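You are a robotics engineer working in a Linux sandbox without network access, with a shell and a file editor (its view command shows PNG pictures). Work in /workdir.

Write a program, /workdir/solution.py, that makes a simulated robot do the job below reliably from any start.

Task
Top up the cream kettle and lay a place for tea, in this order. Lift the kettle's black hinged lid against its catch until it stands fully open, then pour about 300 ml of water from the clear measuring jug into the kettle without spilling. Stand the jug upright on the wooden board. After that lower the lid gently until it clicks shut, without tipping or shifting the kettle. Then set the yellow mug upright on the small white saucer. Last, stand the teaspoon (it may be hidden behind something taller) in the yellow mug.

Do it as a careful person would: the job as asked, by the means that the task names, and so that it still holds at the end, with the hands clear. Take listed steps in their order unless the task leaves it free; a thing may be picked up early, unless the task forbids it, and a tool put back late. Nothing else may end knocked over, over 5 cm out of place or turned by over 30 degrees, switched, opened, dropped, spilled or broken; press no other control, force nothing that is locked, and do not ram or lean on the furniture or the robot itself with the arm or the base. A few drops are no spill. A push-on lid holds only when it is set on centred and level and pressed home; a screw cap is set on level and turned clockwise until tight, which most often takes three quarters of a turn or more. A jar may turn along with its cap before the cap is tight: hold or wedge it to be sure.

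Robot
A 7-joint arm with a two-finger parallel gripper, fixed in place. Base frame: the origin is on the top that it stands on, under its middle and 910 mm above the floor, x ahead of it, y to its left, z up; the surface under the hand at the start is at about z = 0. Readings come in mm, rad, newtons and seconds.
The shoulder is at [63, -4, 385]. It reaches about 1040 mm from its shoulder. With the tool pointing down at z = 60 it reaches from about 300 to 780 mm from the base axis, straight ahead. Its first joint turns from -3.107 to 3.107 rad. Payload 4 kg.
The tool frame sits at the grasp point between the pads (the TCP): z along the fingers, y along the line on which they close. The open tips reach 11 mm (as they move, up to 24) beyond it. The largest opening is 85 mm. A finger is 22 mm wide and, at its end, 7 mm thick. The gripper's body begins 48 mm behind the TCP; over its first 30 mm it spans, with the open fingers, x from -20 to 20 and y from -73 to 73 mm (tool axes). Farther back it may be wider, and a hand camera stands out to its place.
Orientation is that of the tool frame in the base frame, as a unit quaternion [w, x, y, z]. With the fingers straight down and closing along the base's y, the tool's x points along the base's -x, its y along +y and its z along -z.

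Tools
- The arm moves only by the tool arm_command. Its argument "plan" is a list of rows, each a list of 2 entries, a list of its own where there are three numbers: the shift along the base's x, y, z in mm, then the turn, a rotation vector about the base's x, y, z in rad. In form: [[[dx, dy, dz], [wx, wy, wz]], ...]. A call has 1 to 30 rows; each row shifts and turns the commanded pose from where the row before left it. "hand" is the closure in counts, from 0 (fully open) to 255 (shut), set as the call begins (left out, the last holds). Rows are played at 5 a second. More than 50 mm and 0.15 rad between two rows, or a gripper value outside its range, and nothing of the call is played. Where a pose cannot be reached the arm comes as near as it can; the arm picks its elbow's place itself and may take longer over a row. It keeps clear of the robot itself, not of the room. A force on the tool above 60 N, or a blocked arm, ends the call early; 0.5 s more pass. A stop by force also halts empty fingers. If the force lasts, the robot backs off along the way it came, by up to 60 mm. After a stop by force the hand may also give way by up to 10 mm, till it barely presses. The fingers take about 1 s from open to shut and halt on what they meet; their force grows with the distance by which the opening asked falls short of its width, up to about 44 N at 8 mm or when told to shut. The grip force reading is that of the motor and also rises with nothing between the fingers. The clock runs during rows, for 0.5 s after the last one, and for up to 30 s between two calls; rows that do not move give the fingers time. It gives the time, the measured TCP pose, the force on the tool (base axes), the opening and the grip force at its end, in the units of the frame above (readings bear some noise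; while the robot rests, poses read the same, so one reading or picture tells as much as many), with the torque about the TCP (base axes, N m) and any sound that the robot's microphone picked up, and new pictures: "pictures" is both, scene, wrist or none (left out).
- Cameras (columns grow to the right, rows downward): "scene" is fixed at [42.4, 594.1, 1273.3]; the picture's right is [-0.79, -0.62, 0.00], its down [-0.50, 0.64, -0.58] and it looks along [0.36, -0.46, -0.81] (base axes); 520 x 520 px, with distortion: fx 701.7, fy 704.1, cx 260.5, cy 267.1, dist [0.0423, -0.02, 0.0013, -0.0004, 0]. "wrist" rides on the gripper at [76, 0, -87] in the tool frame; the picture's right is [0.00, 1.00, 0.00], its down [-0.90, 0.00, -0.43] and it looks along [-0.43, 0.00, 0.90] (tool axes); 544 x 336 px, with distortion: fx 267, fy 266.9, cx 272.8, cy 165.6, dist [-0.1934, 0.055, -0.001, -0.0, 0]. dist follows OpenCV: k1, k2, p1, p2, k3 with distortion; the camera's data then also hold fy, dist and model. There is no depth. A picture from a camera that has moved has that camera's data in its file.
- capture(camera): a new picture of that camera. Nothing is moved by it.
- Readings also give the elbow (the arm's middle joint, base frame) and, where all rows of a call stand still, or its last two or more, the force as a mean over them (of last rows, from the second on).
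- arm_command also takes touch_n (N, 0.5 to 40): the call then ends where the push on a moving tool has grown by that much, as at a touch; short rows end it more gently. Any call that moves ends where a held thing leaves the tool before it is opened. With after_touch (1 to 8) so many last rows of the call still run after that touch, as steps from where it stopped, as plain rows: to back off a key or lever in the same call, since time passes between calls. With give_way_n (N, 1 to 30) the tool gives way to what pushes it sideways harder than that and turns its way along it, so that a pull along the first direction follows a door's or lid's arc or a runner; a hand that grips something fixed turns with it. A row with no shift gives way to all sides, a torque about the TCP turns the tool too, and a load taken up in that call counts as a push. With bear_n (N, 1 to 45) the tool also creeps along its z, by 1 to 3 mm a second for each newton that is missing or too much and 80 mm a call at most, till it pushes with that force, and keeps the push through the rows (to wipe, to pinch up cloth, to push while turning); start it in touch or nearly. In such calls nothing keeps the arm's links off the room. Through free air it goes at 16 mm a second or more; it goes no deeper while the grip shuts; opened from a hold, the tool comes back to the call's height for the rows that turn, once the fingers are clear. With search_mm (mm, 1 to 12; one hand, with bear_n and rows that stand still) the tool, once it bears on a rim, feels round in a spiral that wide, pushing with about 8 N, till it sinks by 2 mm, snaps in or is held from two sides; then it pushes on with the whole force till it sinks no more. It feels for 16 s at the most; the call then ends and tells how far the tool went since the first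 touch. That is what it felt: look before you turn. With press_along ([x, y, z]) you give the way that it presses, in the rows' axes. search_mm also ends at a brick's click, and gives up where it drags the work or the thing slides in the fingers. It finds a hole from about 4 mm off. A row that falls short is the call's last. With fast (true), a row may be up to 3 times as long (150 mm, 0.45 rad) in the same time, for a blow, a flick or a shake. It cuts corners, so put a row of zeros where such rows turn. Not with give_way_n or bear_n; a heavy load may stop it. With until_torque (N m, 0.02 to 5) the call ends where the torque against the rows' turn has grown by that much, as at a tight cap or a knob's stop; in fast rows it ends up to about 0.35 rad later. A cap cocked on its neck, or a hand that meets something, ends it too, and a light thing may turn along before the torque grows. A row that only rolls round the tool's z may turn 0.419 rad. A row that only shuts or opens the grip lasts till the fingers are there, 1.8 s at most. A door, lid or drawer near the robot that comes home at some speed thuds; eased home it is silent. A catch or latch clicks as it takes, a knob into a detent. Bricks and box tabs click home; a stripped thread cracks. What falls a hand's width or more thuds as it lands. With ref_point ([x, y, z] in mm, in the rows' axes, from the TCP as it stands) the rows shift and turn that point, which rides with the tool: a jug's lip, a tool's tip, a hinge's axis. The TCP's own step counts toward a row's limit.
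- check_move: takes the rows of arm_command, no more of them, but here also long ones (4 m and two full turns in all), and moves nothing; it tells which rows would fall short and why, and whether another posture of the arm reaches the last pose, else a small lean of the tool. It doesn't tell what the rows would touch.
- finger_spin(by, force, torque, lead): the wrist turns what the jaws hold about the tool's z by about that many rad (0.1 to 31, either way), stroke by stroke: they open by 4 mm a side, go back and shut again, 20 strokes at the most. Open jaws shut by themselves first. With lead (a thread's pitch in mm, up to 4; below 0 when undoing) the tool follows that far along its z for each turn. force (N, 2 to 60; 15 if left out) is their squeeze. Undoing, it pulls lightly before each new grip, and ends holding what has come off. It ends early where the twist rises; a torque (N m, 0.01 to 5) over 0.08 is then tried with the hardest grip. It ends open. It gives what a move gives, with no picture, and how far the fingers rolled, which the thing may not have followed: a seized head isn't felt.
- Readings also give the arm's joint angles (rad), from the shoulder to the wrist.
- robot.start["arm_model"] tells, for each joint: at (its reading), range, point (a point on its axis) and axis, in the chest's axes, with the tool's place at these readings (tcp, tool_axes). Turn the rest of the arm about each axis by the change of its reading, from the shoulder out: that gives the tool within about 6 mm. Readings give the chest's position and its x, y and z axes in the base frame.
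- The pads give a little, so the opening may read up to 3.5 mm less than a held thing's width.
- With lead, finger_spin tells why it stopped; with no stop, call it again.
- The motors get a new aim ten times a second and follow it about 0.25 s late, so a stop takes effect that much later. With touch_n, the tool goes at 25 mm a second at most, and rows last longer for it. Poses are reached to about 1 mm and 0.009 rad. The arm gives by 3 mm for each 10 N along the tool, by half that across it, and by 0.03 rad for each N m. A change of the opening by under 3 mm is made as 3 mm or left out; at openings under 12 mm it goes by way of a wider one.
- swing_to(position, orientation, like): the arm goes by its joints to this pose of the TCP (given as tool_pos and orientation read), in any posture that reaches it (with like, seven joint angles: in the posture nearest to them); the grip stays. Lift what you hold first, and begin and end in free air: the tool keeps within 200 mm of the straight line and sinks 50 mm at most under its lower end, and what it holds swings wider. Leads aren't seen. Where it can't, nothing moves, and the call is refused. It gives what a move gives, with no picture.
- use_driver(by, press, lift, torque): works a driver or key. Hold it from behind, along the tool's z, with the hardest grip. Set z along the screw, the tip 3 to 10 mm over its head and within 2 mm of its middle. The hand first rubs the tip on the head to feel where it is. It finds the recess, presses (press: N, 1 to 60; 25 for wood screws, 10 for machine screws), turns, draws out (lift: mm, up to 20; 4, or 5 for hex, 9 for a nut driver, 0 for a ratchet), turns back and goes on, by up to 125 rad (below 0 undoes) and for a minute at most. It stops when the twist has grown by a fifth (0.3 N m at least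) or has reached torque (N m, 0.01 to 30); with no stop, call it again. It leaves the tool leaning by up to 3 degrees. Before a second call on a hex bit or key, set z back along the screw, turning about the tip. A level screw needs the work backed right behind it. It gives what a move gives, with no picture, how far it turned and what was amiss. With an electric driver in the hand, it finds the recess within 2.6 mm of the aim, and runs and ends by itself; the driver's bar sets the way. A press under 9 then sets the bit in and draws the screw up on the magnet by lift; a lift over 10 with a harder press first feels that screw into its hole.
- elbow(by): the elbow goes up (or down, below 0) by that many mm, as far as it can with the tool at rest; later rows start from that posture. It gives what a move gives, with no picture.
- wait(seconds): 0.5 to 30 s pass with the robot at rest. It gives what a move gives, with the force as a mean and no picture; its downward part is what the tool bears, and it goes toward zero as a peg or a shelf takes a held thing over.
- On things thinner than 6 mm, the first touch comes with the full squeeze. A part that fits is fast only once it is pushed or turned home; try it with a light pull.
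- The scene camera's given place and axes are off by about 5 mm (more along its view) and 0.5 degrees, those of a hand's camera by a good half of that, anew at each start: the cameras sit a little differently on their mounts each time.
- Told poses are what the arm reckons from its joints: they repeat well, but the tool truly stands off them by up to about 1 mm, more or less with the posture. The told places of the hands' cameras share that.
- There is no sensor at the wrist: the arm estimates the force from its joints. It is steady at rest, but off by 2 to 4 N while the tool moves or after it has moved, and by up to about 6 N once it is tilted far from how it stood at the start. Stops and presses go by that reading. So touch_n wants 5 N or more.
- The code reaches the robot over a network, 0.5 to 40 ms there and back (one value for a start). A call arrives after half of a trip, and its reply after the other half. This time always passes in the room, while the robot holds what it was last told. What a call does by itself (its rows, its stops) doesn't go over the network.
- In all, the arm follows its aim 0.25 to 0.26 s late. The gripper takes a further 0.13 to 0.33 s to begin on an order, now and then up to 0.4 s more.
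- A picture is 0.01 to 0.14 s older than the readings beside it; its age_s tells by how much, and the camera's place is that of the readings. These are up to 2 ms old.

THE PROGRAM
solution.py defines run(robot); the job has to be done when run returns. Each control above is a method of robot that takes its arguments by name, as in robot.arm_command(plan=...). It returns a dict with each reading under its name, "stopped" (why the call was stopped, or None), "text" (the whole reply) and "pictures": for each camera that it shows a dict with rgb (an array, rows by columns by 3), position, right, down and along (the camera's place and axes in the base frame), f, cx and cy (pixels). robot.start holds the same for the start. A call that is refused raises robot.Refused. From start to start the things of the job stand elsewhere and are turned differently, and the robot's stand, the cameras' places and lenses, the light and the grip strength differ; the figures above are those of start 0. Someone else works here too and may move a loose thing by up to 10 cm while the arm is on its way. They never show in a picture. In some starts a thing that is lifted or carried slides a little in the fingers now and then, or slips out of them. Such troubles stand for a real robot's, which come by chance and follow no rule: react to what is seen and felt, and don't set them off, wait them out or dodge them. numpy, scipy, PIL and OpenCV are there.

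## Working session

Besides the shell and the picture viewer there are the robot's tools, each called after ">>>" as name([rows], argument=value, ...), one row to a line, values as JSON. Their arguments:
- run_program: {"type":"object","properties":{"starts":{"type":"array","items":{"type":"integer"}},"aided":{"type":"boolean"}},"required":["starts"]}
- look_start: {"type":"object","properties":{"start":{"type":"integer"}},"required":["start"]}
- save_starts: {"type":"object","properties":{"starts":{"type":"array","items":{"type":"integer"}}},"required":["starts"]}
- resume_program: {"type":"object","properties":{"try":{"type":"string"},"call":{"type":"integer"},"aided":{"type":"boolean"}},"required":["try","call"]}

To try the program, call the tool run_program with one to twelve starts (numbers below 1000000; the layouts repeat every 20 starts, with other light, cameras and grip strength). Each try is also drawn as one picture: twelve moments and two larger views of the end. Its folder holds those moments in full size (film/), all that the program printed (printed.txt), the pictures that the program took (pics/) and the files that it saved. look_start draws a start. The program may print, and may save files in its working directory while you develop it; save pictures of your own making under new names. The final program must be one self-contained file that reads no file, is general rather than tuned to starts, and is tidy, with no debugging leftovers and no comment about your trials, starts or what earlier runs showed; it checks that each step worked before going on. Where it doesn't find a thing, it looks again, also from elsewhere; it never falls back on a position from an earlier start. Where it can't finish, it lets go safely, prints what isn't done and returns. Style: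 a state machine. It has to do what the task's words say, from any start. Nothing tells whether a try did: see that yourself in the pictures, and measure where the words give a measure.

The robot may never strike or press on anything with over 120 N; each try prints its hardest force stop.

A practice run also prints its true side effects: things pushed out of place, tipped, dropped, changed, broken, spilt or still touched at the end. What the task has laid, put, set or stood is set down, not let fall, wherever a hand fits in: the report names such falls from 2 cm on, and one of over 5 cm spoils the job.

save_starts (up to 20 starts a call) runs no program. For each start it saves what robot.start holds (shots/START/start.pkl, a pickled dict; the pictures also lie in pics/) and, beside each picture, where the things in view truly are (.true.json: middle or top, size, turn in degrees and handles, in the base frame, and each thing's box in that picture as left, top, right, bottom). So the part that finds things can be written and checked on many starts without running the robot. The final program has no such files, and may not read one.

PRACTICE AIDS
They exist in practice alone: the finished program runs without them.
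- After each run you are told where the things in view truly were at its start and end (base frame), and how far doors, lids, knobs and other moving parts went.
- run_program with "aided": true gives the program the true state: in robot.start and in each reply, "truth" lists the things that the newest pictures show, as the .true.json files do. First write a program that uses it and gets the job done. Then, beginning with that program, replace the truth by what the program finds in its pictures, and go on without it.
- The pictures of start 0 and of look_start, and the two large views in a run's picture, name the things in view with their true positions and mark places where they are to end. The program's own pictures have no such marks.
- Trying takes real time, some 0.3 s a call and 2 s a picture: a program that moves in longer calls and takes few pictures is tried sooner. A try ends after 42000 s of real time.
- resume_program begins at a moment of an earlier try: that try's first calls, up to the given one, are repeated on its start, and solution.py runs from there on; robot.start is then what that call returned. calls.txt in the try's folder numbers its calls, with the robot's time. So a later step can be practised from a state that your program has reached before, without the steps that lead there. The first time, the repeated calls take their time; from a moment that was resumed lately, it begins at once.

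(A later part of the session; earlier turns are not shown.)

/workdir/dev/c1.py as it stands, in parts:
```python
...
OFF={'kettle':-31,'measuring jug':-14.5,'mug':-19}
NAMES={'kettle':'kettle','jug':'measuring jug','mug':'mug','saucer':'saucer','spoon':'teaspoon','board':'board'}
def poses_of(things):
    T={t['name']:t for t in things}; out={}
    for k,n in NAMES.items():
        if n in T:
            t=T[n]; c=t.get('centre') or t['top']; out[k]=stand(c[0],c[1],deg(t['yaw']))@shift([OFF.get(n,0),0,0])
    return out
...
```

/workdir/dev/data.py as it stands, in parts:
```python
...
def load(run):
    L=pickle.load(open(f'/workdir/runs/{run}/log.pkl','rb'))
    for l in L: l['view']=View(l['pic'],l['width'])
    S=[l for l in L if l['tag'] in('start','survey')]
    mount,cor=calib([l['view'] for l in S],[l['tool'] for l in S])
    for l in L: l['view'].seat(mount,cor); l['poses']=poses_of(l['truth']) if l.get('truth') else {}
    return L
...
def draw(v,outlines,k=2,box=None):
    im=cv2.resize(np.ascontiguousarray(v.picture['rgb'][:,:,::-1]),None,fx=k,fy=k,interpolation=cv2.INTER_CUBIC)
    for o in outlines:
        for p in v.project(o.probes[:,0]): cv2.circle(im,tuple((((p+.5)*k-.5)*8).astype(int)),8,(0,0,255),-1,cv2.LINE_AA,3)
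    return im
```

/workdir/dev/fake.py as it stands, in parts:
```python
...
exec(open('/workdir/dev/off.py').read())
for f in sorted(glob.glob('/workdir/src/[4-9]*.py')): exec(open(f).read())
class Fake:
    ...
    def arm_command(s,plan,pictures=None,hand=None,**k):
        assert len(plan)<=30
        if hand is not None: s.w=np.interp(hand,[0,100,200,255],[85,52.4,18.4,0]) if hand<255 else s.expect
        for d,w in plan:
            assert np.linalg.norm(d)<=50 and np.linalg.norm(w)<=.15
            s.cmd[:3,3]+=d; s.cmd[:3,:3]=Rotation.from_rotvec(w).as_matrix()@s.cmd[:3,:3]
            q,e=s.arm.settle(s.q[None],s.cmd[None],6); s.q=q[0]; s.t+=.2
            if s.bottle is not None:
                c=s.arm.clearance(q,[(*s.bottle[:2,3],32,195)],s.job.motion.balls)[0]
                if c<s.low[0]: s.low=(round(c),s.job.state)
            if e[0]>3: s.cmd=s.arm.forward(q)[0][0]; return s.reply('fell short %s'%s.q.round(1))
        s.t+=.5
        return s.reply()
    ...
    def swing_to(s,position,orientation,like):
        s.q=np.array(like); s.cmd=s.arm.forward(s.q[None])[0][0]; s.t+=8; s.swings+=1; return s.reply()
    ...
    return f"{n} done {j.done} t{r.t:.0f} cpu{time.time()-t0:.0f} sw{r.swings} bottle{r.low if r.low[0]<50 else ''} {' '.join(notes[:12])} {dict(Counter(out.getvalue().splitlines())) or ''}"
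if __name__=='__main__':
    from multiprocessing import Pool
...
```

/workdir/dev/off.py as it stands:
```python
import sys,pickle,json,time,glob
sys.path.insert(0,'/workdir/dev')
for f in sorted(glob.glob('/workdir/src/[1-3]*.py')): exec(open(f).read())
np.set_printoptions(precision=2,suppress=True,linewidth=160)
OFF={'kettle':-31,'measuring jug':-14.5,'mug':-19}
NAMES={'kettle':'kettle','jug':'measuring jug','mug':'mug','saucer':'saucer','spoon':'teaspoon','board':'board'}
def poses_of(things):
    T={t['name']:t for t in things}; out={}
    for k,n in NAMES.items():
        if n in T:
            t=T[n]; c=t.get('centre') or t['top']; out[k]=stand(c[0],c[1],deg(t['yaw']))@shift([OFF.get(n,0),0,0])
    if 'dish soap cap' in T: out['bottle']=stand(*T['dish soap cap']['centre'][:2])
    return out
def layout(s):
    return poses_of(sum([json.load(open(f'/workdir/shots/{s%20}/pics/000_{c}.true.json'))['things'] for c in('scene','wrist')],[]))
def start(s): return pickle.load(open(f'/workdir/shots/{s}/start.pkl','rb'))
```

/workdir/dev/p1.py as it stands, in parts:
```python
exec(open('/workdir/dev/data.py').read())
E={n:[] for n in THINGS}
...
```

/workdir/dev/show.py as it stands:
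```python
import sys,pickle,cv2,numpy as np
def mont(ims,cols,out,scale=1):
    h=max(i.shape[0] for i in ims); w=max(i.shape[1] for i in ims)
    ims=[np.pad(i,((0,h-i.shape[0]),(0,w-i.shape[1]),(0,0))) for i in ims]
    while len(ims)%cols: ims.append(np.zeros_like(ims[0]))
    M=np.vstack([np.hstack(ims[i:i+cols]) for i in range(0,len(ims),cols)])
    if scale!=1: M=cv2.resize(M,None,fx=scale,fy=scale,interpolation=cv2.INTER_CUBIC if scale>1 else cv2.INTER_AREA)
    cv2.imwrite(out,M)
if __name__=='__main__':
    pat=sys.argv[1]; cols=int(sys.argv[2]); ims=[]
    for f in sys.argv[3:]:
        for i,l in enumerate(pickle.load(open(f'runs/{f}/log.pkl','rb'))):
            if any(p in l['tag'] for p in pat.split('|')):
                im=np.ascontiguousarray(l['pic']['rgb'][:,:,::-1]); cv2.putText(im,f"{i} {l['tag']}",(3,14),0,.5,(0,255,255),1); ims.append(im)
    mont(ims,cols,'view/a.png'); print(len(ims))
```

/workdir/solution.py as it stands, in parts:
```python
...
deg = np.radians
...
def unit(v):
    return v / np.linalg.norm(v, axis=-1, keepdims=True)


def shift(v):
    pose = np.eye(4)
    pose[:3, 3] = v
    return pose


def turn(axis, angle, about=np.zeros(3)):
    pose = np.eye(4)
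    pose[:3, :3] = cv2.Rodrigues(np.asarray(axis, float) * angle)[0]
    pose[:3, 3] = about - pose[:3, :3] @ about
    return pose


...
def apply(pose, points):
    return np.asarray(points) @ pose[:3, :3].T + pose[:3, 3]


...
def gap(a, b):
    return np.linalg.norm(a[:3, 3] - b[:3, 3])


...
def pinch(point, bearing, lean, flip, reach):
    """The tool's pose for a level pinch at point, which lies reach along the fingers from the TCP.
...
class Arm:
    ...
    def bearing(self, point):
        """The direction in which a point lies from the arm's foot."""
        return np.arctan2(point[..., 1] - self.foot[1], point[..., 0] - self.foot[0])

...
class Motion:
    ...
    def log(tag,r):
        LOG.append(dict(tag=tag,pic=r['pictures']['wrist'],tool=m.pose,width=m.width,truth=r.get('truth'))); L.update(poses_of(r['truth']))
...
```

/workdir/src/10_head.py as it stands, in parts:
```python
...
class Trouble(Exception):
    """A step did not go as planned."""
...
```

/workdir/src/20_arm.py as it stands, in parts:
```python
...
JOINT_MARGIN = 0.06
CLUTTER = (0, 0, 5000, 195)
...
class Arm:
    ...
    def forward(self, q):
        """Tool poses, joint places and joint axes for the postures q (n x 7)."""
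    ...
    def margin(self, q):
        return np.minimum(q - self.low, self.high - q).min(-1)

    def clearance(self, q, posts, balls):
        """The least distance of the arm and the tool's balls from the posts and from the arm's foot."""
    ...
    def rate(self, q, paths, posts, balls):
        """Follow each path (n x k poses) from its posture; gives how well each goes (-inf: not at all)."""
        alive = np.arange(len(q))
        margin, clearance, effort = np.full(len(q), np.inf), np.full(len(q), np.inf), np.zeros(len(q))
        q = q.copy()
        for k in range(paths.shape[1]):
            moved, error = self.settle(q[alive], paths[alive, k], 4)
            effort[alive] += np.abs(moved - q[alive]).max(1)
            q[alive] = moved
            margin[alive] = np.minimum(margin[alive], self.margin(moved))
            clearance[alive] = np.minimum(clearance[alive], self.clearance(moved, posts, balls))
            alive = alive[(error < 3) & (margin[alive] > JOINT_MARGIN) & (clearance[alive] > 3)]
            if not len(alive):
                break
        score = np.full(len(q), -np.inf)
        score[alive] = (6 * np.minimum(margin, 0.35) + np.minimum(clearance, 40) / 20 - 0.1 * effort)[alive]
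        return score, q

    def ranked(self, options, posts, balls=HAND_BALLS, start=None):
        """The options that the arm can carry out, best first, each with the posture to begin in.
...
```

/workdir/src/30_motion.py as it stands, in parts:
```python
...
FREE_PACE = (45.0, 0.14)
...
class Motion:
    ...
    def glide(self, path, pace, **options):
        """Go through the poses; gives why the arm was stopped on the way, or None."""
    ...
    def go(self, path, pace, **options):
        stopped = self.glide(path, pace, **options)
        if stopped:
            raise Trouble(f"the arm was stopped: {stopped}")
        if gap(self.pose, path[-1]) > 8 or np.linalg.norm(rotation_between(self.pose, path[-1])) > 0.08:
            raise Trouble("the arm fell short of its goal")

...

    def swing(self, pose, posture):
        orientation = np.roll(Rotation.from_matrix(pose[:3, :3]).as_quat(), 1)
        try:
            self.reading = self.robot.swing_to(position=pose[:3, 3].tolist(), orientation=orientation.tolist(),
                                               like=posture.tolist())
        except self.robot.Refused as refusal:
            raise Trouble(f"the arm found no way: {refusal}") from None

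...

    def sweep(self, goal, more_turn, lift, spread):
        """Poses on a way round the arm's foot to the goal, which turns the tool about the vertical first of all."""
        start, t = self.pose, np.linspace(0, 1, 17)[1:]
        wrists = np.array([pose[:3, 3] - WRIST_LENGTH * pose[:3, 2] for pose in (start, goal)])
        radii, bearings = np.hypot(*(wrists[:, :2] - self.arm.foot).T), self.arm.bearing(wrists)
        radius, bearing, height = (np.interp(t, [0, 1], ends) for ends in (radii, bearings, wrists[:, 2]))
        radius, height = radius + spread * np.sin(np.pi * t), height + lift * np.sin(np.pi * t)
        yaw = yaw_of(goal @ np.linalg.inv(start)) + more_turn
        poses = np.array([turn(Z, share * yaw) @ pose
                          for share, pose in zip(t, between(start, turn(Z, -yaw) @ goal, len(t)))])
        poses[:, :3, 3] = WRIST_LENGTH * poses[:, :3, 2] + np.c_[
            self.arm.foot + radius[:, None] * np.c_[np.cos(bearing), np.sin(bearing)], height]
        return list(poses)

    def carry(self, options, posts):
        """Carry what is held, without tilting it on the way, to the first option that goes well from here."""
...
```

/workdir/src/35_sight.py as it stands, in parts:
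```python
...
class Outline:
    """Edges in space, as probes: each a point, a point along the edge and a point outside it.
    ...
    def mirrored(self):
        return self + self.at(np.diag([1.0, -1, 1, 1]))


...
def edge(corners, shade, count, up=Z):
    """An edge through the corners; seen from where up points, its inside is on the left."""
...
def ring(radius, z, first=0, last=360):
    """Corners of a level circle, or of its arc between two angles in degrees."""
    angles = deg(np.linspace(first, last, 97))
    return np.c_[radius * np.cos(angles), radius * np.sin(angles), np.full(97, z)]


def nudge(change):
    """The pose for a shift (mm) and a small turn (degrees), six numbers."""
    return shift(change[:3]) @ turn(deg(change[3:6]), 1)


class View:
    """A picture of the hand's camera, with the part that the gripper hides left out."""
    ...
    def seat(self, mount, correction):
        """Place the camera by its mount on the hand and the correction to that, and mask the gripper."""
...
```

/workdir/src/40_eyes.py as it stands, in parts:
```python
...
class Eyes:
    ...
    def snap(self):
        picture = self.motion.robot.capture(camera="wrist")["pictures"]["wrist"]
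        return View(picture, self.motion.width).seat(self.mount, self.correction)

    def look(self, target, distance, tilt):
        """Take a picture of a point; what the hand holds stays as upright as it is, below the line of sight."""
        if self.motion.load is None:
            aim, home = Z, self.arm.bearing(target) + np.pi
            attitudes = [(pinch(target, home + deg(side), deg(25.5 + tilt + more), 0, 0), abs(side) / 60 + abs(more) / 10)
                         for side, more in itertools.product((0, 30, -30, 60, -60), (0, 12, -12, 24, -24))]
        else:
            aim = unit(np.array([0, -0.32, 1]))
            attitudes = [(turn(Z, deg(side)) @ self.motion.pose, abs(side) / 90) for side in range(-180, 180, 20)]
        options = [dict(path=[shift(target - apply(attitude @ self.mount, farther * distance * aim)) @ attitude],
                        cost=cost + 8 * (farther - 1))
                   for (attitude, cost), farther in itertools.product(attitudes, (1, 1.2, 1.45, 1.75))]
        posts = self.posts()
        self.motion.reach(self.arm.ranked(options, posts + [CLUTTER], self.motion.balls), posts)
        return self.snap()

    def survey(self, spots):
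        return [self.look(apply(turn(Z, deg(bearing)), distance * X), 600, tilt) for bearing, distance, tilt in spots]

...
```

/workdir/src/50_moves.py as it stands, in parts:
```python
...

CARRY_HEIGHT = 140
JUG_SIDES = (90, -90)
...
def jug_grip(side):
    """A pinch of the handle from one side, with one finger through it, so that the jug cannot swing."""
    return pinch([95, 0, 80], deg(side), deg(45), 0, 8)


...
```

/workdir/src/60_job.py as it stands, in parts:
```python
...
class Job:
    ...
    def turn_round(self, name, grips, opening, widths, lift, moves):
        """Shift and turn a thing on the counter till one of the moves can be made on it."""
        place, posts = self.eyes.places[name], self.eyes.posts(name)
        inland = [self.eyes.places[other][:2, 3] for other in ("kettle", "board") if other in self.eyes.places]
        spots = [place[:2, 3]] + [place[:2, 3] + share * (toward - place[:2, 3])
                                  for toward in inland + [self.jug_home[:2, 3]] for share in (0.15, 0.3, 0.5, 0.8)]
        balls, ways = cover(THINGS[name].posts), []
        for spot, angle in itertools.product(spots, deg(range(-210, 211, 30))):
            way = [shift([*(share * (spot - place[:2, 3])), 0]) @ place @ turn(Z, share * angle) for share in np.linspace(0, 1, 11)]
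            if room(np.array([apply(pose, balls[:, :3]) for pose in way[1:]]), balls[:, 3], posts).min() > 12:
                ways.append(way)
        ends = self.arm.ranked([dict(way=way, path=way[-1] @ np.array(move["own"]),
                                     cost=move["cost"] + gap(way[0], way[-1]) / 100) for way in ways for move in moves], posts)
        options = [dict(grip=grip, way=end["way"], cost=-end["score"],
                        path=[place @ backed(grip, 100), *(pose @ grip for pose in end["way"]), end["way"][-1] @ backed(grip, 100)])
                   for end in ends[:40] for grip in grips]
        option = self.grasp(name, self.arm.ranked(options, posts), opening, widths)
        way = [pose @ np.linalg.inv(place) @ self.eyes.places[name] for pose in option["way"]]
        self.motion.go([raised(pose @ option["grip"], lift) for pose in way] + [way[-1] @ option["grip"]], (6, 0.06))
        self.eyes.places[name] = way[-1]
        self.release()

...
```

```bash
cd /workdir && python3 - <<'EOF'
p='/workdir/src/60_job.py'; s=open(p).read()
s=s.replace('''for end in ends[:40] for grip in grips]''','''for end in {id(end["way"]): end for end in ends[::-1]}.values() for grip in grips]''')
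open(p,'w').write(s)
p='/workdir/src/20_arm.py'; s=open(p).read()
s=s.replace('''        q = q.copy()
        for k in range(paths.shape[1]):''','''        least_margin = np.minimum(JOINT_MARGIN, self.margin(q) - 0.01)
        q = q.copy()
        for k in range(paths.shape[1]):''')
s=s.replace('''(margin[alive] > JOINT_MARGIN) & (clearance[alive] > 3)]''','''(margin > least_margin)[alive] & (clearance[alive] > 3)]''')
s=s.replace('''        score[alive] = (6 * np.minimum(margin, 0.35) + np.minimum(clearance, 40) / 20 - 0.1 * effort)[alive]
''','''        awkward = np.maximum(np.abs(q[:, 2]) - 0.7, 0)
        score[alive] = (6 * np.minimum(margin, 0.35) + np.minimum(clearance, 40) / 20 - 0.1 * effort - awkward)[alive]
''')
open(p,'w').write(s)
p='/workdir/src/30_motion.py'; s=open(p).read()
i=s.index('    def swing('); j=s.index('    def sweep(')
s=s[:i]+'''    def swing(self, posture):
        pose = self.arm.forward(posture[None])[0][0]
        orientation = np.roll(Rotation.from_matrix(pose[:3, :3]).as_quat(), 1)
        try:
            self.reading = self.robot.swing_to(position=pose[:3, 3].tolist(), orientation=orientation.tolist(),
                                               like=posture.tolist())
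        except self.robot.Refused as refusal:
            raise Trouble(f"the arm found no way: {refusal}") from None

    def route(self, posture, posts):
        """Poses on a way by the joints that passes over the posts, drawn back at the shoulder if need be."""
        start, balls = self.joints, self.balls
        ends = self.arm.clearance(np.array([start, posture]), posts, balls)
        routes = []
        for first, second in itertools.product((0, 0.15, 0.3, 0.5), repeat=2):
            corners = [start, start - first * SHOULDER, posture - second * SHOULDER, posture]
            steps = [np.linspace(a, b, 2 + int(np.abs(b - a).max() / 0.1))[1:]
                     for a, b in zip(corners, corners[1:]) if np.abs(b - a).max() > 0]
            q = np.concatenate(steps or [posture[None]])
            t = np.arange(1, len(q) + 1)
            wanted = np.minimum(50, np.minimum(ends[0] - 2 + 6 * t, ends[1] - 2 + 6 * (len(q) - t)))
            lack = max(0, (wanted - self.arm.clearance(q, posts, balls)).max())
            routes.append((lack + first + second, q))
        return list(self.arm.forward(min(routes, key=lambda route: route[0])[1])[0])

    def aloft(self, posture):
        """The posture drawn back at the shoulder till the hand is high above all things."""
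        q = posture - np.arange(0, 1, 0.05)[:, None] * SHOULDER
        return q[np.argmax(np.minimum(self.arm.forward(q)[0][:, 2, 3], 420))]

    def goes_well(self, option, posture):
        """Whether the option's path goes about as well from this posture as from the one planned."""
        scores, _ = self.arm.rate(np.array([posture, option["posture"]]), np.array([option["path"]] * 2),
                                  option["posts"], option["balls"])
        return scores[0] > scores[1] - 0.8

    def reach(self, options, posts):
        """Take the hand over the posts to where the best of the ranked options begins; gives that option."""
        if not options:
            raise Trouble("it is out of the arm's reach")
        return self.travel(options[0], posts + [CLUTTER]) if self.load is None else self.carry(options, posts + [CLUTTER])

    def travel(self, option, posts):
        """Go there by rows if the arm then stands well for the option, else swing it round high up."""
        way = self.arm.ranked([dict(path=self.route(option["posture"], posts))], [], start=self.joints)
        if not way or not self.goes_well(option, way[0]["last"]):
            self.glide(self.route(self.aloft(self.joints), posts), FREE_PACE)
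            self.swing(self.aloft(option["posture"]))
        self.go(self.route(option["posture"], posts)[:-1] + [option["path"][0]], FREE_PACE)
        return option

'''+s[j:]
s=s.replace("STILL = ","SHOULDER = np.eye(7)[1]\nSTILL = ")
open(p,'w').write(s)
p='/workdir/src/50_moves.py'; s=open(p).read()
s=s.replace("CARRY_HEIGHT = 140","CARRY_HEIGHT = 210")
open(p,'w').write(s)
p='/workdir/dev/fake.py'; s=open(p).read()
s=s.replace("s.low=(round(c),s.job.state)","s.low=(round(c),s.job.state,s.cmd[:3,3].round(),s.cmd[:3,2].round(1))")
open(p,'w').write(s)
EOF
export OMP_NUM_THREADS=1 OPENBLAS_NUM_THREADS=1; python3 dev/fake.py 0 20 | cut -c1-330
```

```text
0 done 6 t351 cpu7 sw2 bottle(11, 'stand_jug', array([ 162., -295.,  293.]), array([ 0.7,  0.2, -0.7])) kettle3.9 jug10.6 jug6.6 kettle3.9 mug8.0 spoon12.0 spoon8.1 
1 done 6 t339 cpu7 sw0 bottle kettle3.7 jug12.0 jug8.0 kettle3.8 mug8.1 spoon12.0 spoon8.1 
2 done 6 t334 cpu6 sw0 bottle kettle3.9 jug11.9 jug7.9 kettle3.9 mug8.1 spoon7.9 
3 done 6 t318 cpu5 sw0 bottle kettle3.9 jug11.9 jug8.0 kettle3.9 mug8.1 spoon7.2 
4 done 6 t312 cpu5 sw0 bottle(10, 'stand_jug', array([ 230., -309.,  292.]), array([ 0.5,  0.5, -0.7])) kettle3.9 jug7.0 kettle3.9 mug8.1 spoon6.6 
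5 done 6 t291 cpu4 sw0 bottle kettle3.9 jug6.9 kettle3.9 mug8.1 spoon7.8 
6 done 6 t320 cpu6 sw1 bottle(11, 'stand_jug', array([ 229., -301.,  292.]), array([ 0.5,  0.5, -0.7])) kettle3.9 jug11.9 jug7.9 kettle3.9 mug8.1 spoon8.1 
7 done 6 t384 cpu8 sw2 bottle(10, 'stand_jug', array([ 211., -302.,  292.]), array([ 0.5,  0.5, -0.7])) kettle3.9 jug10.3 jug6.2 kettle3.8 mug8.1 spoon11.9 spoon8.1 
8 done 6 t316 cpu6 sw0 bottle kettle3.9 jug11.9 jug8.0 kettle3.9 mug8.1 spoon8.0 
9 done 6 t373 cpu7 sw0 bottle(10, 'stand_jug', array([ 211., -246.,  292.]), array([ 0.6,  0.4, -0.7])) kettle3.9 jug10.6 jug6.7 kettle3.8 mug8.1 spoon7.9 spoon6.9 
10 done 6 t326 cpu6 sw1 bottle(10, 'stand_jug', array([ 169., -246.,  292.]), array([ 0.6,  0.3, -0.7])) kettle3.9 jug11.7 jug7.6 kettle3.9 mug8.1 spoon8.1 
11 done 6 t354 cpu9 sw0 bottle kettle3.9 jug11.2 jug7.3 kettle3.2 mug8.1 spoon11.9 spoon8.1 
12 done 6 t316 cpu6 sw0 bottle kettle3.9 jug7.9 kettle3.9 mug8.1 spoon9.9 spoon8.1 
13 done 6 t321 cpu6 sw1 bottle kettle3.9 jug11.9 jug7.9 kettle3.9 mug8.1 spoon5.6 
14 done 6 t335 cpu6 sw0 bottle kettle3.8 jug7.8 kettle3.6 mug8.1 spoon12.0 spoon8.1 
15 done 6 t374 cpu7 sw0 bottle kettle3.9 jug8.6 jug7.7 kettle3.9 mug8.1 spoon12.0 spoon8.1 
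16 done 6 t349 cpu6 sw1 bottle kettle3.9 jug11.3 jug7.3 kettle3.9 mug8.1 spoon7.0 
17 done 6 t342 cpu7 sw0 bottle kettle3.7 jug11.9 jug8.0 kettle3.8 mug8.1 spoon10.4 spoon7.8 
18 done 5 t304 cpu8 sw1 bottle kettle3.9 jug5.6 kettle3.9 mug8.1 spoon8.1 {'stand_spoon: no way to carry it was found': 7, 'Not done: stand the spoon in the mug': 1}
19 done 6 t298 cpu5 sw1 bottle kettle3.9 jug7.4 kettle3.9 mug8.1 spoon7.8 
```

```bash
cd /workdir && python3 - <<'EOF'
p='/workdir/src/40_eyes.py'; s=open(p).read()
i=s.index('        if self.motion.load is None:\n            aim, home'); j=s.index('    def survey(')
s=s[:i]+'''        if self.motion.load is None:
            aim, home, travel_cost = Z, self.arm.bearing(target) + np.pi, 0
            attitudes = [(pinch(target, home + deg(side), deg(25.5 + tilt + more), 0, 0), abs(side) / 60 + abs(more) / 10)
                         for side, more in itertools.product((0, 30, -30, 60, -60), (0, 12, -12, 24, -24))]
        else:
            aim, travel_cost = unit(np.array([0, -0.32, 1])), 0.01
            attitudes = [(turn(Z, deg(side)) @ self.motion.pose, abs(side) / 180) for side in range(-180, 180, 20)]
        options = []
        for (attitude, cost), farther in itertools.product(attitudes, (1, 1.2, 1.45, 1.75)):
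            pose = shift(target - apply(attitude @ self.mount, farther * distance * aim)) @ attitude
            options.append(dict(path=[pose], cost=cost + 8 * (farther - 1) + travel_cost * gap(pose, self.motion.pose)))
        posts = self.posts()
        self.motion.reach(self.arm.ranked(options, posts + [CLUTTER], self.motion.balls), posts)
        return self.snap()

'''+s[j:]
open(p,'w').write(s)
EOF
cat > dev/log.py <<'EOF'


# ---- dev logging (not part of the final program)
import pickle, sys, traceback
LOG, CALLS = [], []
class Spy:
    def __init__(s, robot): s.r = robot; s.start = robot.start; s.Refused = robot.Refused; s.truth = None; s.n = 0
    def __getattr__(s, name):
        def call(**k):
            f = sys._getframe(1); st = []
            while f:
                if f.f_code.co_name not in ('run', '<module>', 'command', 'glide', 'go', 'call', 'snap', '<listcomp>', '<genexpr>', 'w') and 'self' in f.f_locals and isinstance(f.f_locals['self'], (Job, Eyes, Motion)):
                    nm = f.f_locals.get('name'); st.append(f.f_code.co_name + (':' + nm if isinstance(nm, str) else ''))
                f = f.f_back
            s.tag = '/'.join(st[::-1]); s.n += 1
            r = getattr(s.r, name)(**k); s.truth = r.get('truth')
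            if name != 'capture':
                keys = ('time_s','tool_pos','orientation','ft_force','wrist_torque','width','grasp_force','joint angles','elbow','chest position','chest axes','mean force')
                note = [l for l in r['text'].split('\n') if l.split(':')[0] not in keys and l.strip()]
                CALLS.append(dict(n=s.n, tag=s.tag, name=name, rows=len(k.get('plan', [])), note=note, **{q: r[q] for q in ('time_s', 'tool_pos', 'ft_force', 'wrist_torque', 'width', 'grasp_force', 'joint angles', 'stopped')}))
            return r
        return call
def run(robot):
    spy = Spy(robot); job = Job(spy); e = job.eyes
    def hook(name):
        f = getattr(e, name)
        def w(*a):
            r = f(*a)
            if name == 'snap':
                LOG.append(dict(n=spy.n, tag=spy.tag, pic=r.picture, tool=job.motion.pose, width=job.motion.width, truth=spy.truth, mount=e.mount, cor=e.correction, places=dict(e.places), lid=e.lid, grip=job.grip, held=job.held, res=[]))
            else:
                LOG[-1]['res'].append((name, [x for x in a if not isinstance(x, View)], r))
            return r
        setattr(e, name, w)
    for name in ('snap', 'match', 'lid_angle', 'water_ml', 'grip_on', 'spoon_in_mug'):
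        if hasattr(e, name): hook(name)
    try:
        if 'SETUP' in globals(): SETUP(job, robot)
        job.run()
    except Exception: traceback.print_exc(limit=-3)
    finally:
        pickle.dump(LOG, open('log.pkl', 'wb')); pickle.dump(CALLS, open('calls.pkl', 'wb'))
        print('done', job.done, 't', job.motion.reading['time_s'], 'ml', [round(r[2]) for l in LOG for r in l['res'] if r[0] == 'water_ml'], 'lid', [round(np.degrees(r[2]), 1) for l in LOG for r in l['res'] if r[0] == 'lid_angle'])
EOF
cat > dev/b.sh <<'EOF'
#!/bin/sh
cd /workdir && cat src/*.py dev/log.py "$@" > solution.py && python3 -m pyflakes solution.py 2>/dev/null | head; python3 -m py_compile solution.py && rm -rf __pycache__
EOF
chmod +x dev/b.sh; dev/b.sh
```

```text
(no output)
```

>>> run_program(starts=[4], aided=true)

```text
start 4: the program ran to its end; ended at 245 s after 101 calls; force stops 0; side effects: jug tipped; spilled 144 ml or g; jug was dropped, not set down; something was spilt; picture: runs/009_start4/film.png
truly, at the start (base frame, mm): kettle lid middle [659.0, -27.0, 199.0], turned to -0.0 degrees (shut 0.0, open 82.0); measuring jug middle [445.0, 197.0, 73.0], turned 167.0 degrees; kettle middle [660.0, 1.0, 98.0], turned 90.0 degrees; board top [453.0, -122.0, 14.0], turned 103.0 degrees; mug middle [679.0, -228.0, 48.0], turned 77.0 degrees; saucer top [850.0, -230.0, 6.0], turned 0.0 degrees; teaspoon middle [676.0, 237.0, 7.0], turned 40.0 degrees; dish soap cap middle [243.0, -274.0, 183.0], turned -110.0 degrees; dish soap bottle middle [243.0, -274.0, 95.0], turned -110.0 degrees
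truly, at the end (base frame, mm): kettle lid middle [657.0, 47.0, 256.0], turned to 81.8 degrees (shut 0.0, open 82.0); measuring jug middle [612.0, -149.0, 70.0], turned 30.0 degrees; kettle middle [655.0, 25.0, 98.0], turned 83.0 degrees; board top [453.0, -122.0, 14.0], turned 103.0 degrees; mug middle [688.0, -240.0, 48.0], turned 86.0 degrees; saucer top [850.0, -230.0, 6.0], turned 0.0 degrees; teaspoon middle [676.0, 237.0, 7.0], turned 40.0 degrees; dish soap cap middle [243.0, -274.0, 183.0], turned -110.0 degrees; wooden board middle [453.0, -122.0, 7.0], turned 103.0 degrees
truly, parts that move: kettle lid turns from 0 (shut) to 82 (open) degrees: -0 at the start, -0 to 82 on the way, 81.8 at the end; kettle switch turns from 0 (shut) to 14 (open) degrees: -0 at the start, -0 to -0 on the way, 0 at the end
pour: the arm fell short of its goal
pour: the arm was stopped: stopped in row 8: the held thing left the tool; the commanded pose is now the measured one
pour: it is out of the arm's reach
pour: it is out of the arm's reach
pour: the kettle was not found
pour: it is out of the arm's reach
pour: the kettle was not found
Not done: pour the water, stand the jug on the board, shut the lid, set the mug on the saucer, stand the spoon in the mug
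done 1 t 245.0 ml [379] lid [np.float64(80.5)]
```

```bash
cd /workdir && cat > dev/calls.py <<'EOF'
import sys,pickle,numpy as np
C=pickle.load(open(f'runs/{sys.argv[1]}/calls.pkl','rb')); a=int(sys.argv[2]) if len(sys.argv)>2 and sys.argv[2].isdigit() else 0; b=int(sys.argv[3]) if len(sys.argv)>3 else 10**6
pat=sys.argv[2] if len(sys.argv)>2 and not sys.argv[2].isdigit() else ''
for c in C:
    if a<=c['n']<=b and any(p in c['tag'] for p in pat.split('|')):
        print(c['n'],c['tag'].replace('/reach','')[-44:],c['name'][:1],c['rows'],'t%.0f'%c['time_s'],np.round(c['tool_pos']).astype(int).tolist(),'F',c['ft_force'],'w',c['width'],round(c['grasp_force']),(c['stopped'] or '')[:70],[n[:110] for n in c['note'] if 'allow' not in n and not n.startswith('stopped')] or '')
EOF
python3 dev/calls.py 009_start4 9 62
```

```text
9 take_stock/take_stock/survey/look/travel a 10 t18 [357, -94, 489] F [0.0, -0.4, 1.1] w 85.1 0  
11 open_lid/locate:kettle/look/travel a 8 t24 [625, 0, 348] F [0.4, -0.7, 0.1] w 85.1 0  
13 open_lid/swing_lid/grasp:kettle/travel a 11 t28 [609, -14, 321] F [-0.3, 0.7, 2.0] w 85.1 0  
15 open_lid/swing_lid/grasp:kettle/open_to a 3 t30 [609, -14, 321] F [-0.3, 0.6, 2.0] w 49.2 0  
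16 open_lid/swing_lid/grasp:kettle a 9 t34 [653, -39, 236] F [0.5, -0.1, 1.8] w 49.2 0  
17 open_lid/swing_lid/grasp:kettle/open_to a 3 t36 [653, -39, 236] F [0.3, 0.1, 2.8] w 23.6 40  
18 open_lid/swing_lid a 30 t42 [653, 14, 277] F [1.1, -0.2, 2.1] w 23.6 40  
19 open_lid/swing_lid a 21 t47 [653, 61, 274] F [1.5, -2.3, -1.6] w 23.6 40  
20 open_lid/swing_lid/release/open_to a 3 t49 [653, 60, 274] F [0.0, 0.5, 2.9] w 49.2 0  
21 open_lid/swing_lid/release a 9 t52 [610, 151, 260] F [-0.5, -1.2, 3.1] w 49.2 0  
22 open_lid/swing_lid/release/open_to a 3 t53 [610, 151, 260] F [-0.4, -1.2, 3.1] w 85.1 0  
24 take_jug/locate:kettle/look/travel a 30 t61 [595, -17, 579] F [0.4, -1.9, 2.5] w 85.1 0  
25 take_jug/locate:kettle/look/travel a 7 t63 [628, -19, 416] F [-0.1, -0.6, 2.3] w 85.1 0  
27 take_jug/locate:jug/look/travel a 30 t70 [451, 79, 257] F [1.2, -4.3, -1.8] w 85.1 0  
28 take_jug/locate:jug/look/travel a 1 t70 [441, 84, 232] F [-0.4, -3.0, -0.5] w 85.1 0  
30 take_jug/lift:jug/grasp:jug/travel a 30 t77 [406, 193, 319] F [0.3, 0.0, -2.2] w 85.1 0  
31 take_jug/lift:jug/grasp:jug/travel a 30 t84 [417, 333, 348] F [1.1, 0.4, 1.5] w 85.1 0  
32 take_jug/lift:jug/grasp:jug/travel a 5 t85 [384, 288, 156] F [0.0, 2.4, 0.4] w 85.1 0  
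34 take_jug/lift:jug/grasp:jug/open_to a 3 t87 [384, 288, 156] F [0.2, 1.4, 0.6] w 30.0 0  
35 take_jug/lift:jug/grasp:jug a 9 t92 [369, 226, 86] F [0.4, 3.3, 1.4] w 29.6 0  
36 take_jug/lift:jug/grasp:jug/open_to a 3 t94 [370, 225, 87] F [3.9, 1.8, 2.2] w 10.1 40  
37 take_jug/lift:jug a 3 t95 [367, 226, 96] F [0.8, 1.2, -2.7] w 10.1 40  
38 take_jug/lift:jug a 17 t99 [369, 225, 296] F [1.3, 0.8, -6.3] w 10.4 40  
39 pour/locate:kettle/look/carry a 16 t103 [523, 119, 344] F [1.1, 0.3, -3.5] w 10.4 40  
41 pour/locate:kettle/look/carry a 16 t107 [523, 122, 344] F [0.3, 0.2, -3.2] w 10.4 40  
43 pour/locate:kettle/look/carry a 16 t111 [452, 190, 475] F [0.3, -0.5, -4.4] w 10.4 40  
46 pour/carry a 30 t119 [756, -113, 346] F [-0.2, -1.3, -2.4] w 10.4 40  
47 pour/carry a 8 t121 [653, -208, 304] F [0.0, -2.3, -2.7] w 10.1 40  
48 pour/tip a 19 t126 [653, -200, 326] F [-1.0, -1.2, -2.5] w 9.1 40  
50 pour/tip a 30 t133 [650, -192, 339] F [0.8, -0.1, -2.8] w 9.1 40  
51 pour/tip a 30 t140 [650, -169, 351] F [0.5, -1.1, -2.2] w 9.1 40  
52 pour/tip a 11 t143 [650, -159, 355] F [0.7, -1.1, -1.7] w 9.1 40  
54 pour/tip a 12 t146 [650, -150, 363] F [1.0, 0.6, -1.4] w 9.1 40  
55 pour/rest w 0 t149 [650, -150, 363] F [0.8, 0.4, -1.2] w 9.1 40  
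56 pour/tip a 29 t156 [652, -220, 318] F [0.3, -12.3, 4.3] w 10.8 40  
57 pour/locate:kettle/look/carry a 16 t158 [618, -190, 317] F [0.6, -3.3, 0.3] w 0.0 32 stopped in row 8: the held thing left the tool; the commanded pose is  ['heard: thud']
58 pour/locate:kettle/look/carry a 16 t162 [542, -185, 330] F [1.3, -3.8, -0.3] w 0.0 32  
61 pour/locate:kettle/look/carry a 16 t166 [576, -208, 328] F [-0.5, -3.2, 0.7] w 0.0 32  
```

View /workdir/runs/009_start4/film.png

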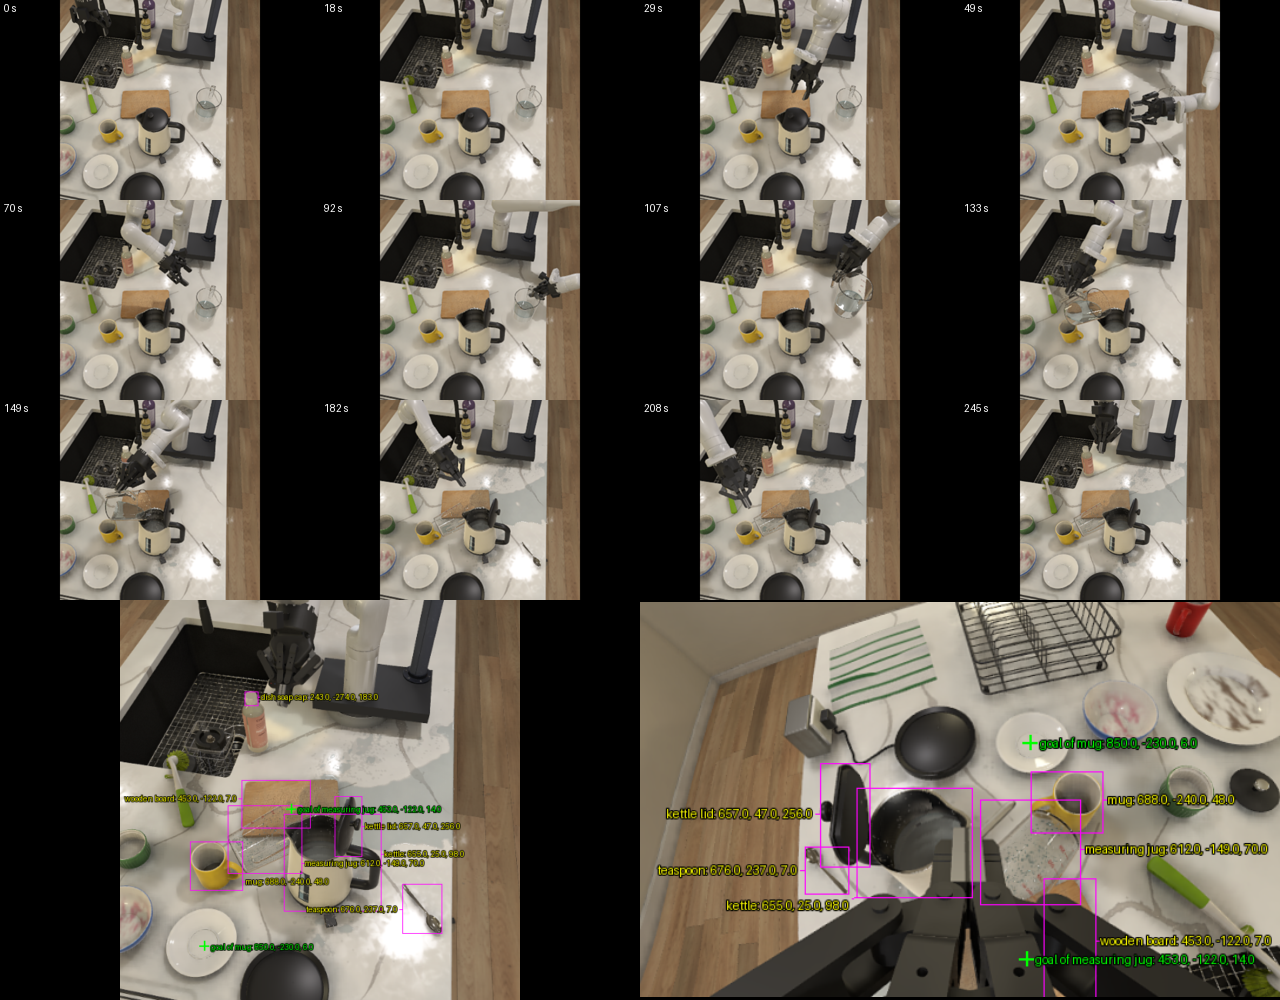

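```bash
cd /workdir && cat > dev/lg.py <<'EOF'
exec(open('/workdir/dev/data.py').read())
for f in sorted(glob.glob('/workdir/src/[4-9]*.py')): exec(open(f).read())
def logs(run):
    L=pickle.load(open(f'/workdir/runs/{run}/log.pkl','rb'))
    for l in L:
        l['view']=View(l['pic'],l['width']).seat(l['mount'],L[-1]['cor']); l['T']={t['name']:t for t in l['truth'] or []}; l['poses']=poses_of(l['truth'] or [])
    return L
def six(M): return np.r_[M[:3,3],np.degrees(Rotation.from_matrix(M[:3,:3]).as_rotvec())].round(1)
def thing_of(l,n): return OPEN_KETTLE if n=='kettle' and l['lid']>.7 else THINGS[n]
def pic(l,k=1):
    o=[]
    for f,a,r in l['res']:
        if f=='match' and r is not None: o.append(thing_of(l,a[0]).outline.at(r))
        if f=='grip_on': o.append(THINGS[a[0]].outline.at(l['view'].tool@np.linalg.inv(r)))
    im=draw(l['view'],o,k); cv2.putText(im,f"{l['n']} {l['tag']}",(3,12),0,.42,(0,255,255),1); return im
if __name__=='__main__' and sys.argv[0].endswith('lg.py'):
    pat=sys.argv[1].split('|'); ims=[]
    for run in sys.argv[3:]:
        for l in logs(run):
            if any(p==str(l['n']) if p.isdigit() else p in l['tag'] for p in pat):
                ims.append(pic(l))
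                for f,a,r in l['res']:
                    if f=='grip_on': print(run,l['n'],f,a[0],six(a[1]@np.linalg.inv(r)),{k:v for k,v in l['T'].get(NAMES[a[0]],{}).items() if k in('centre','tilt','yaw')},'est',apply(l['view'].tool@np.linalg.inv(r),[-OFF.get(NAMES[a[0]],0),0,{'jug':72.5,'mug':47.5}.get(a[0],7)]).round(),np.degrees(np.arccos((l['view'].tool@np.linalg.inv(r))[2,2])).round(1))
    mont(ims,int(sys.argv[2]),'view/a.png')
EOF
python3 dev/lg.py '23|26|29|33|40|44|45|49|53' 3 009_start4
```

```text
009_start4 45 grip_on jug [ 4.2  0.9 -5.4 -2.6 -3.  -2. ] {'centre': [521.0, 233.0, 454.0], 'yaw': -134.0, 'tilt': 5} est [516. 239. 458.] 3.9
009_start4 49 grip_on jug [  8.8  12.3 -17.5  -1.6  -5.5  -8.3] {'centre': [679.0, -166.0, 247.0], 'yaw': -88.0, 'tilt': 51} est [ 672. -164.  249.] 50.1
009_start4 53 grip_on jug [ 0.8  3.7 -1.5  1.  -0.6 -1. ] {'centre': [667.0, -146.0, 268.0], 'yaw': -69.0, 'tilt': 67} est [ 662. -146.  270.] 66.9
```

View /workdir/view/a.png

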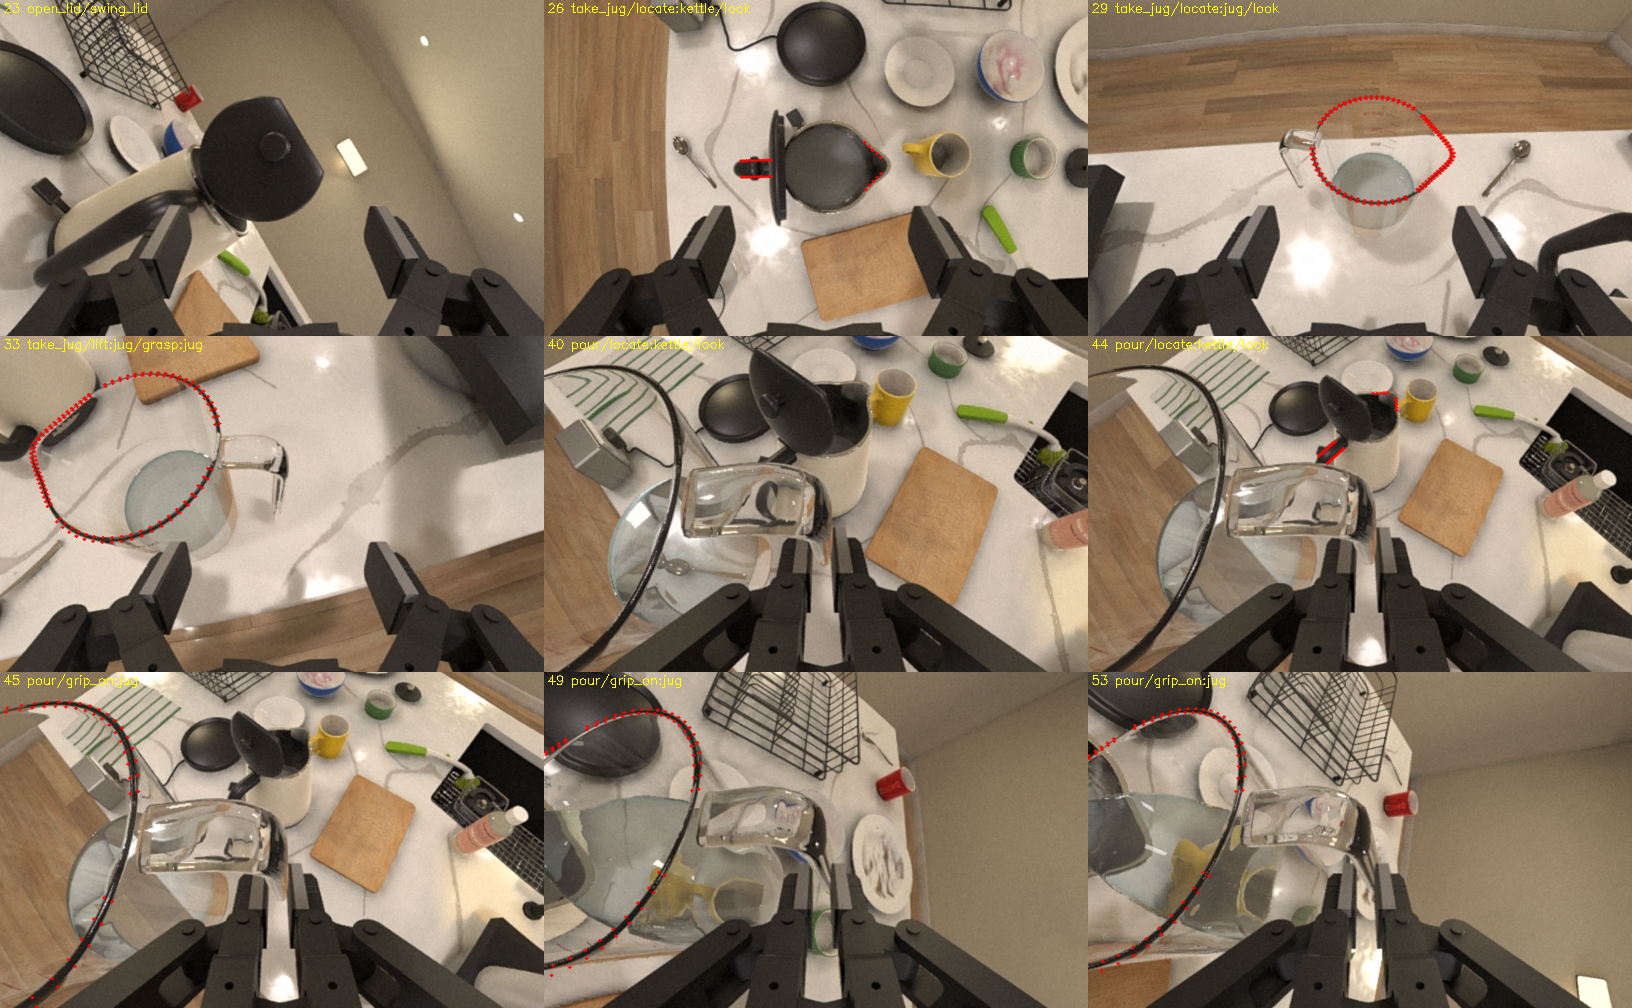

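```bash
cd /workdir && cat > dev/t.py <<'EOF'
exec(open('/workdir/dev/lg.py').read())
L={l['n']:l for l in logs('009_start4')}
g=jug_grip(-90) if L[40]['grip'][1,3]<0 else jug_grip(90)
def tube(corners,count,radius,eye):
    m=edge(corners,DARKER,count); m=m.mirrored().probes
    out=unit(np.cross(m[:,1]-m[:,0],m[:,0]-eye))[:,None]; 
    base=np.stack([m[:,0],m[:,1],m[:,0]+out[:,0]],1)
    return Outline(base+radius*out,[DARKER]*len(m))+Outline(base-radius*out,[LIGHTER]*len(m))
ims=[]
for n in (40,44,45,49,53):
    l=L[n]; v=l['view']; t=l['T']['measuring jug']; N=v.tool@np.linalg.inv(g); eye=apply(np.linalg.inv(N),v.camera[:3,3])
    print(n,'true centre in nominal',apply(np.linalg.inv(N),t['centre']).round(1),'tilt',t['tilt'],'nominal',np.degrees(np.arccos(N[2,2])).round(1))
    C=np.array([95.,0,80])
    P=lambda k:N@shift(C)@nudge(k)@shift(-C)
    sh=lambda k:tube(ring(58.7,145,14,125),40,.9+k[6],eye).at(P(k))
    k,q=fit(v,sh,[.7,1,2,2,5,3,.2],(24,12,8,5,3,3),.1)
    print('   ',k.round(1),round(q,2),apply(np.linalg.inv(N)@P(k),[14.5,0,72.5]).round(1),np.degrees(np.arccos(P(k)[2,2])).round(1))
    if n in(45,53): ims.append(draw(v,[sh(k)],3)[:,:800])
mont(ims,2,'view/a.png')
EOF
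python3 dev/t.py
```

```text
40 true centre in nominal [16.  11.  63.8] tilt 5 nominal 0.5
    [ 0.1  0.2 -0.1 -1.9 -3.4 -3.2 -0.1] 1.0 [15.3  4.4 67.5] 3.9
44 true centre in nominal [15.9 11.9 64. ] tilt 5 nominal 0.1
    [ 0.3  0.2 -1.1 -1.  -3.4 -3.7 -0.1] 1.0 [15.6  5.2 66.5] 3.5
45 true centre in nominal [15.8 11.8 64.1] tilt 5 nominal 0.1
    [ 0.3  0.2 -1.1 -1.  -3.4 -3.7 -0.1] 0.99 [15.6  5.2 66.5] 3.5
49 true centre in nominal [18.6 22.3 47.1] tilt 51 nominal 41.7
    [ 0.4 -0.2 -2.9 -0.9  6.   3.4  0. ] 0.15 [14.7 -5.  78. ] 35.7
53 true centre in nominal [18.5 22.6 47.7] tilt 67 nominal 57.4
    [ 0.6 -0.1 -4.4 -2.8  2.6  1.4  0. ] 0.23 [14.9 -2.4 71.9] 55.3
```

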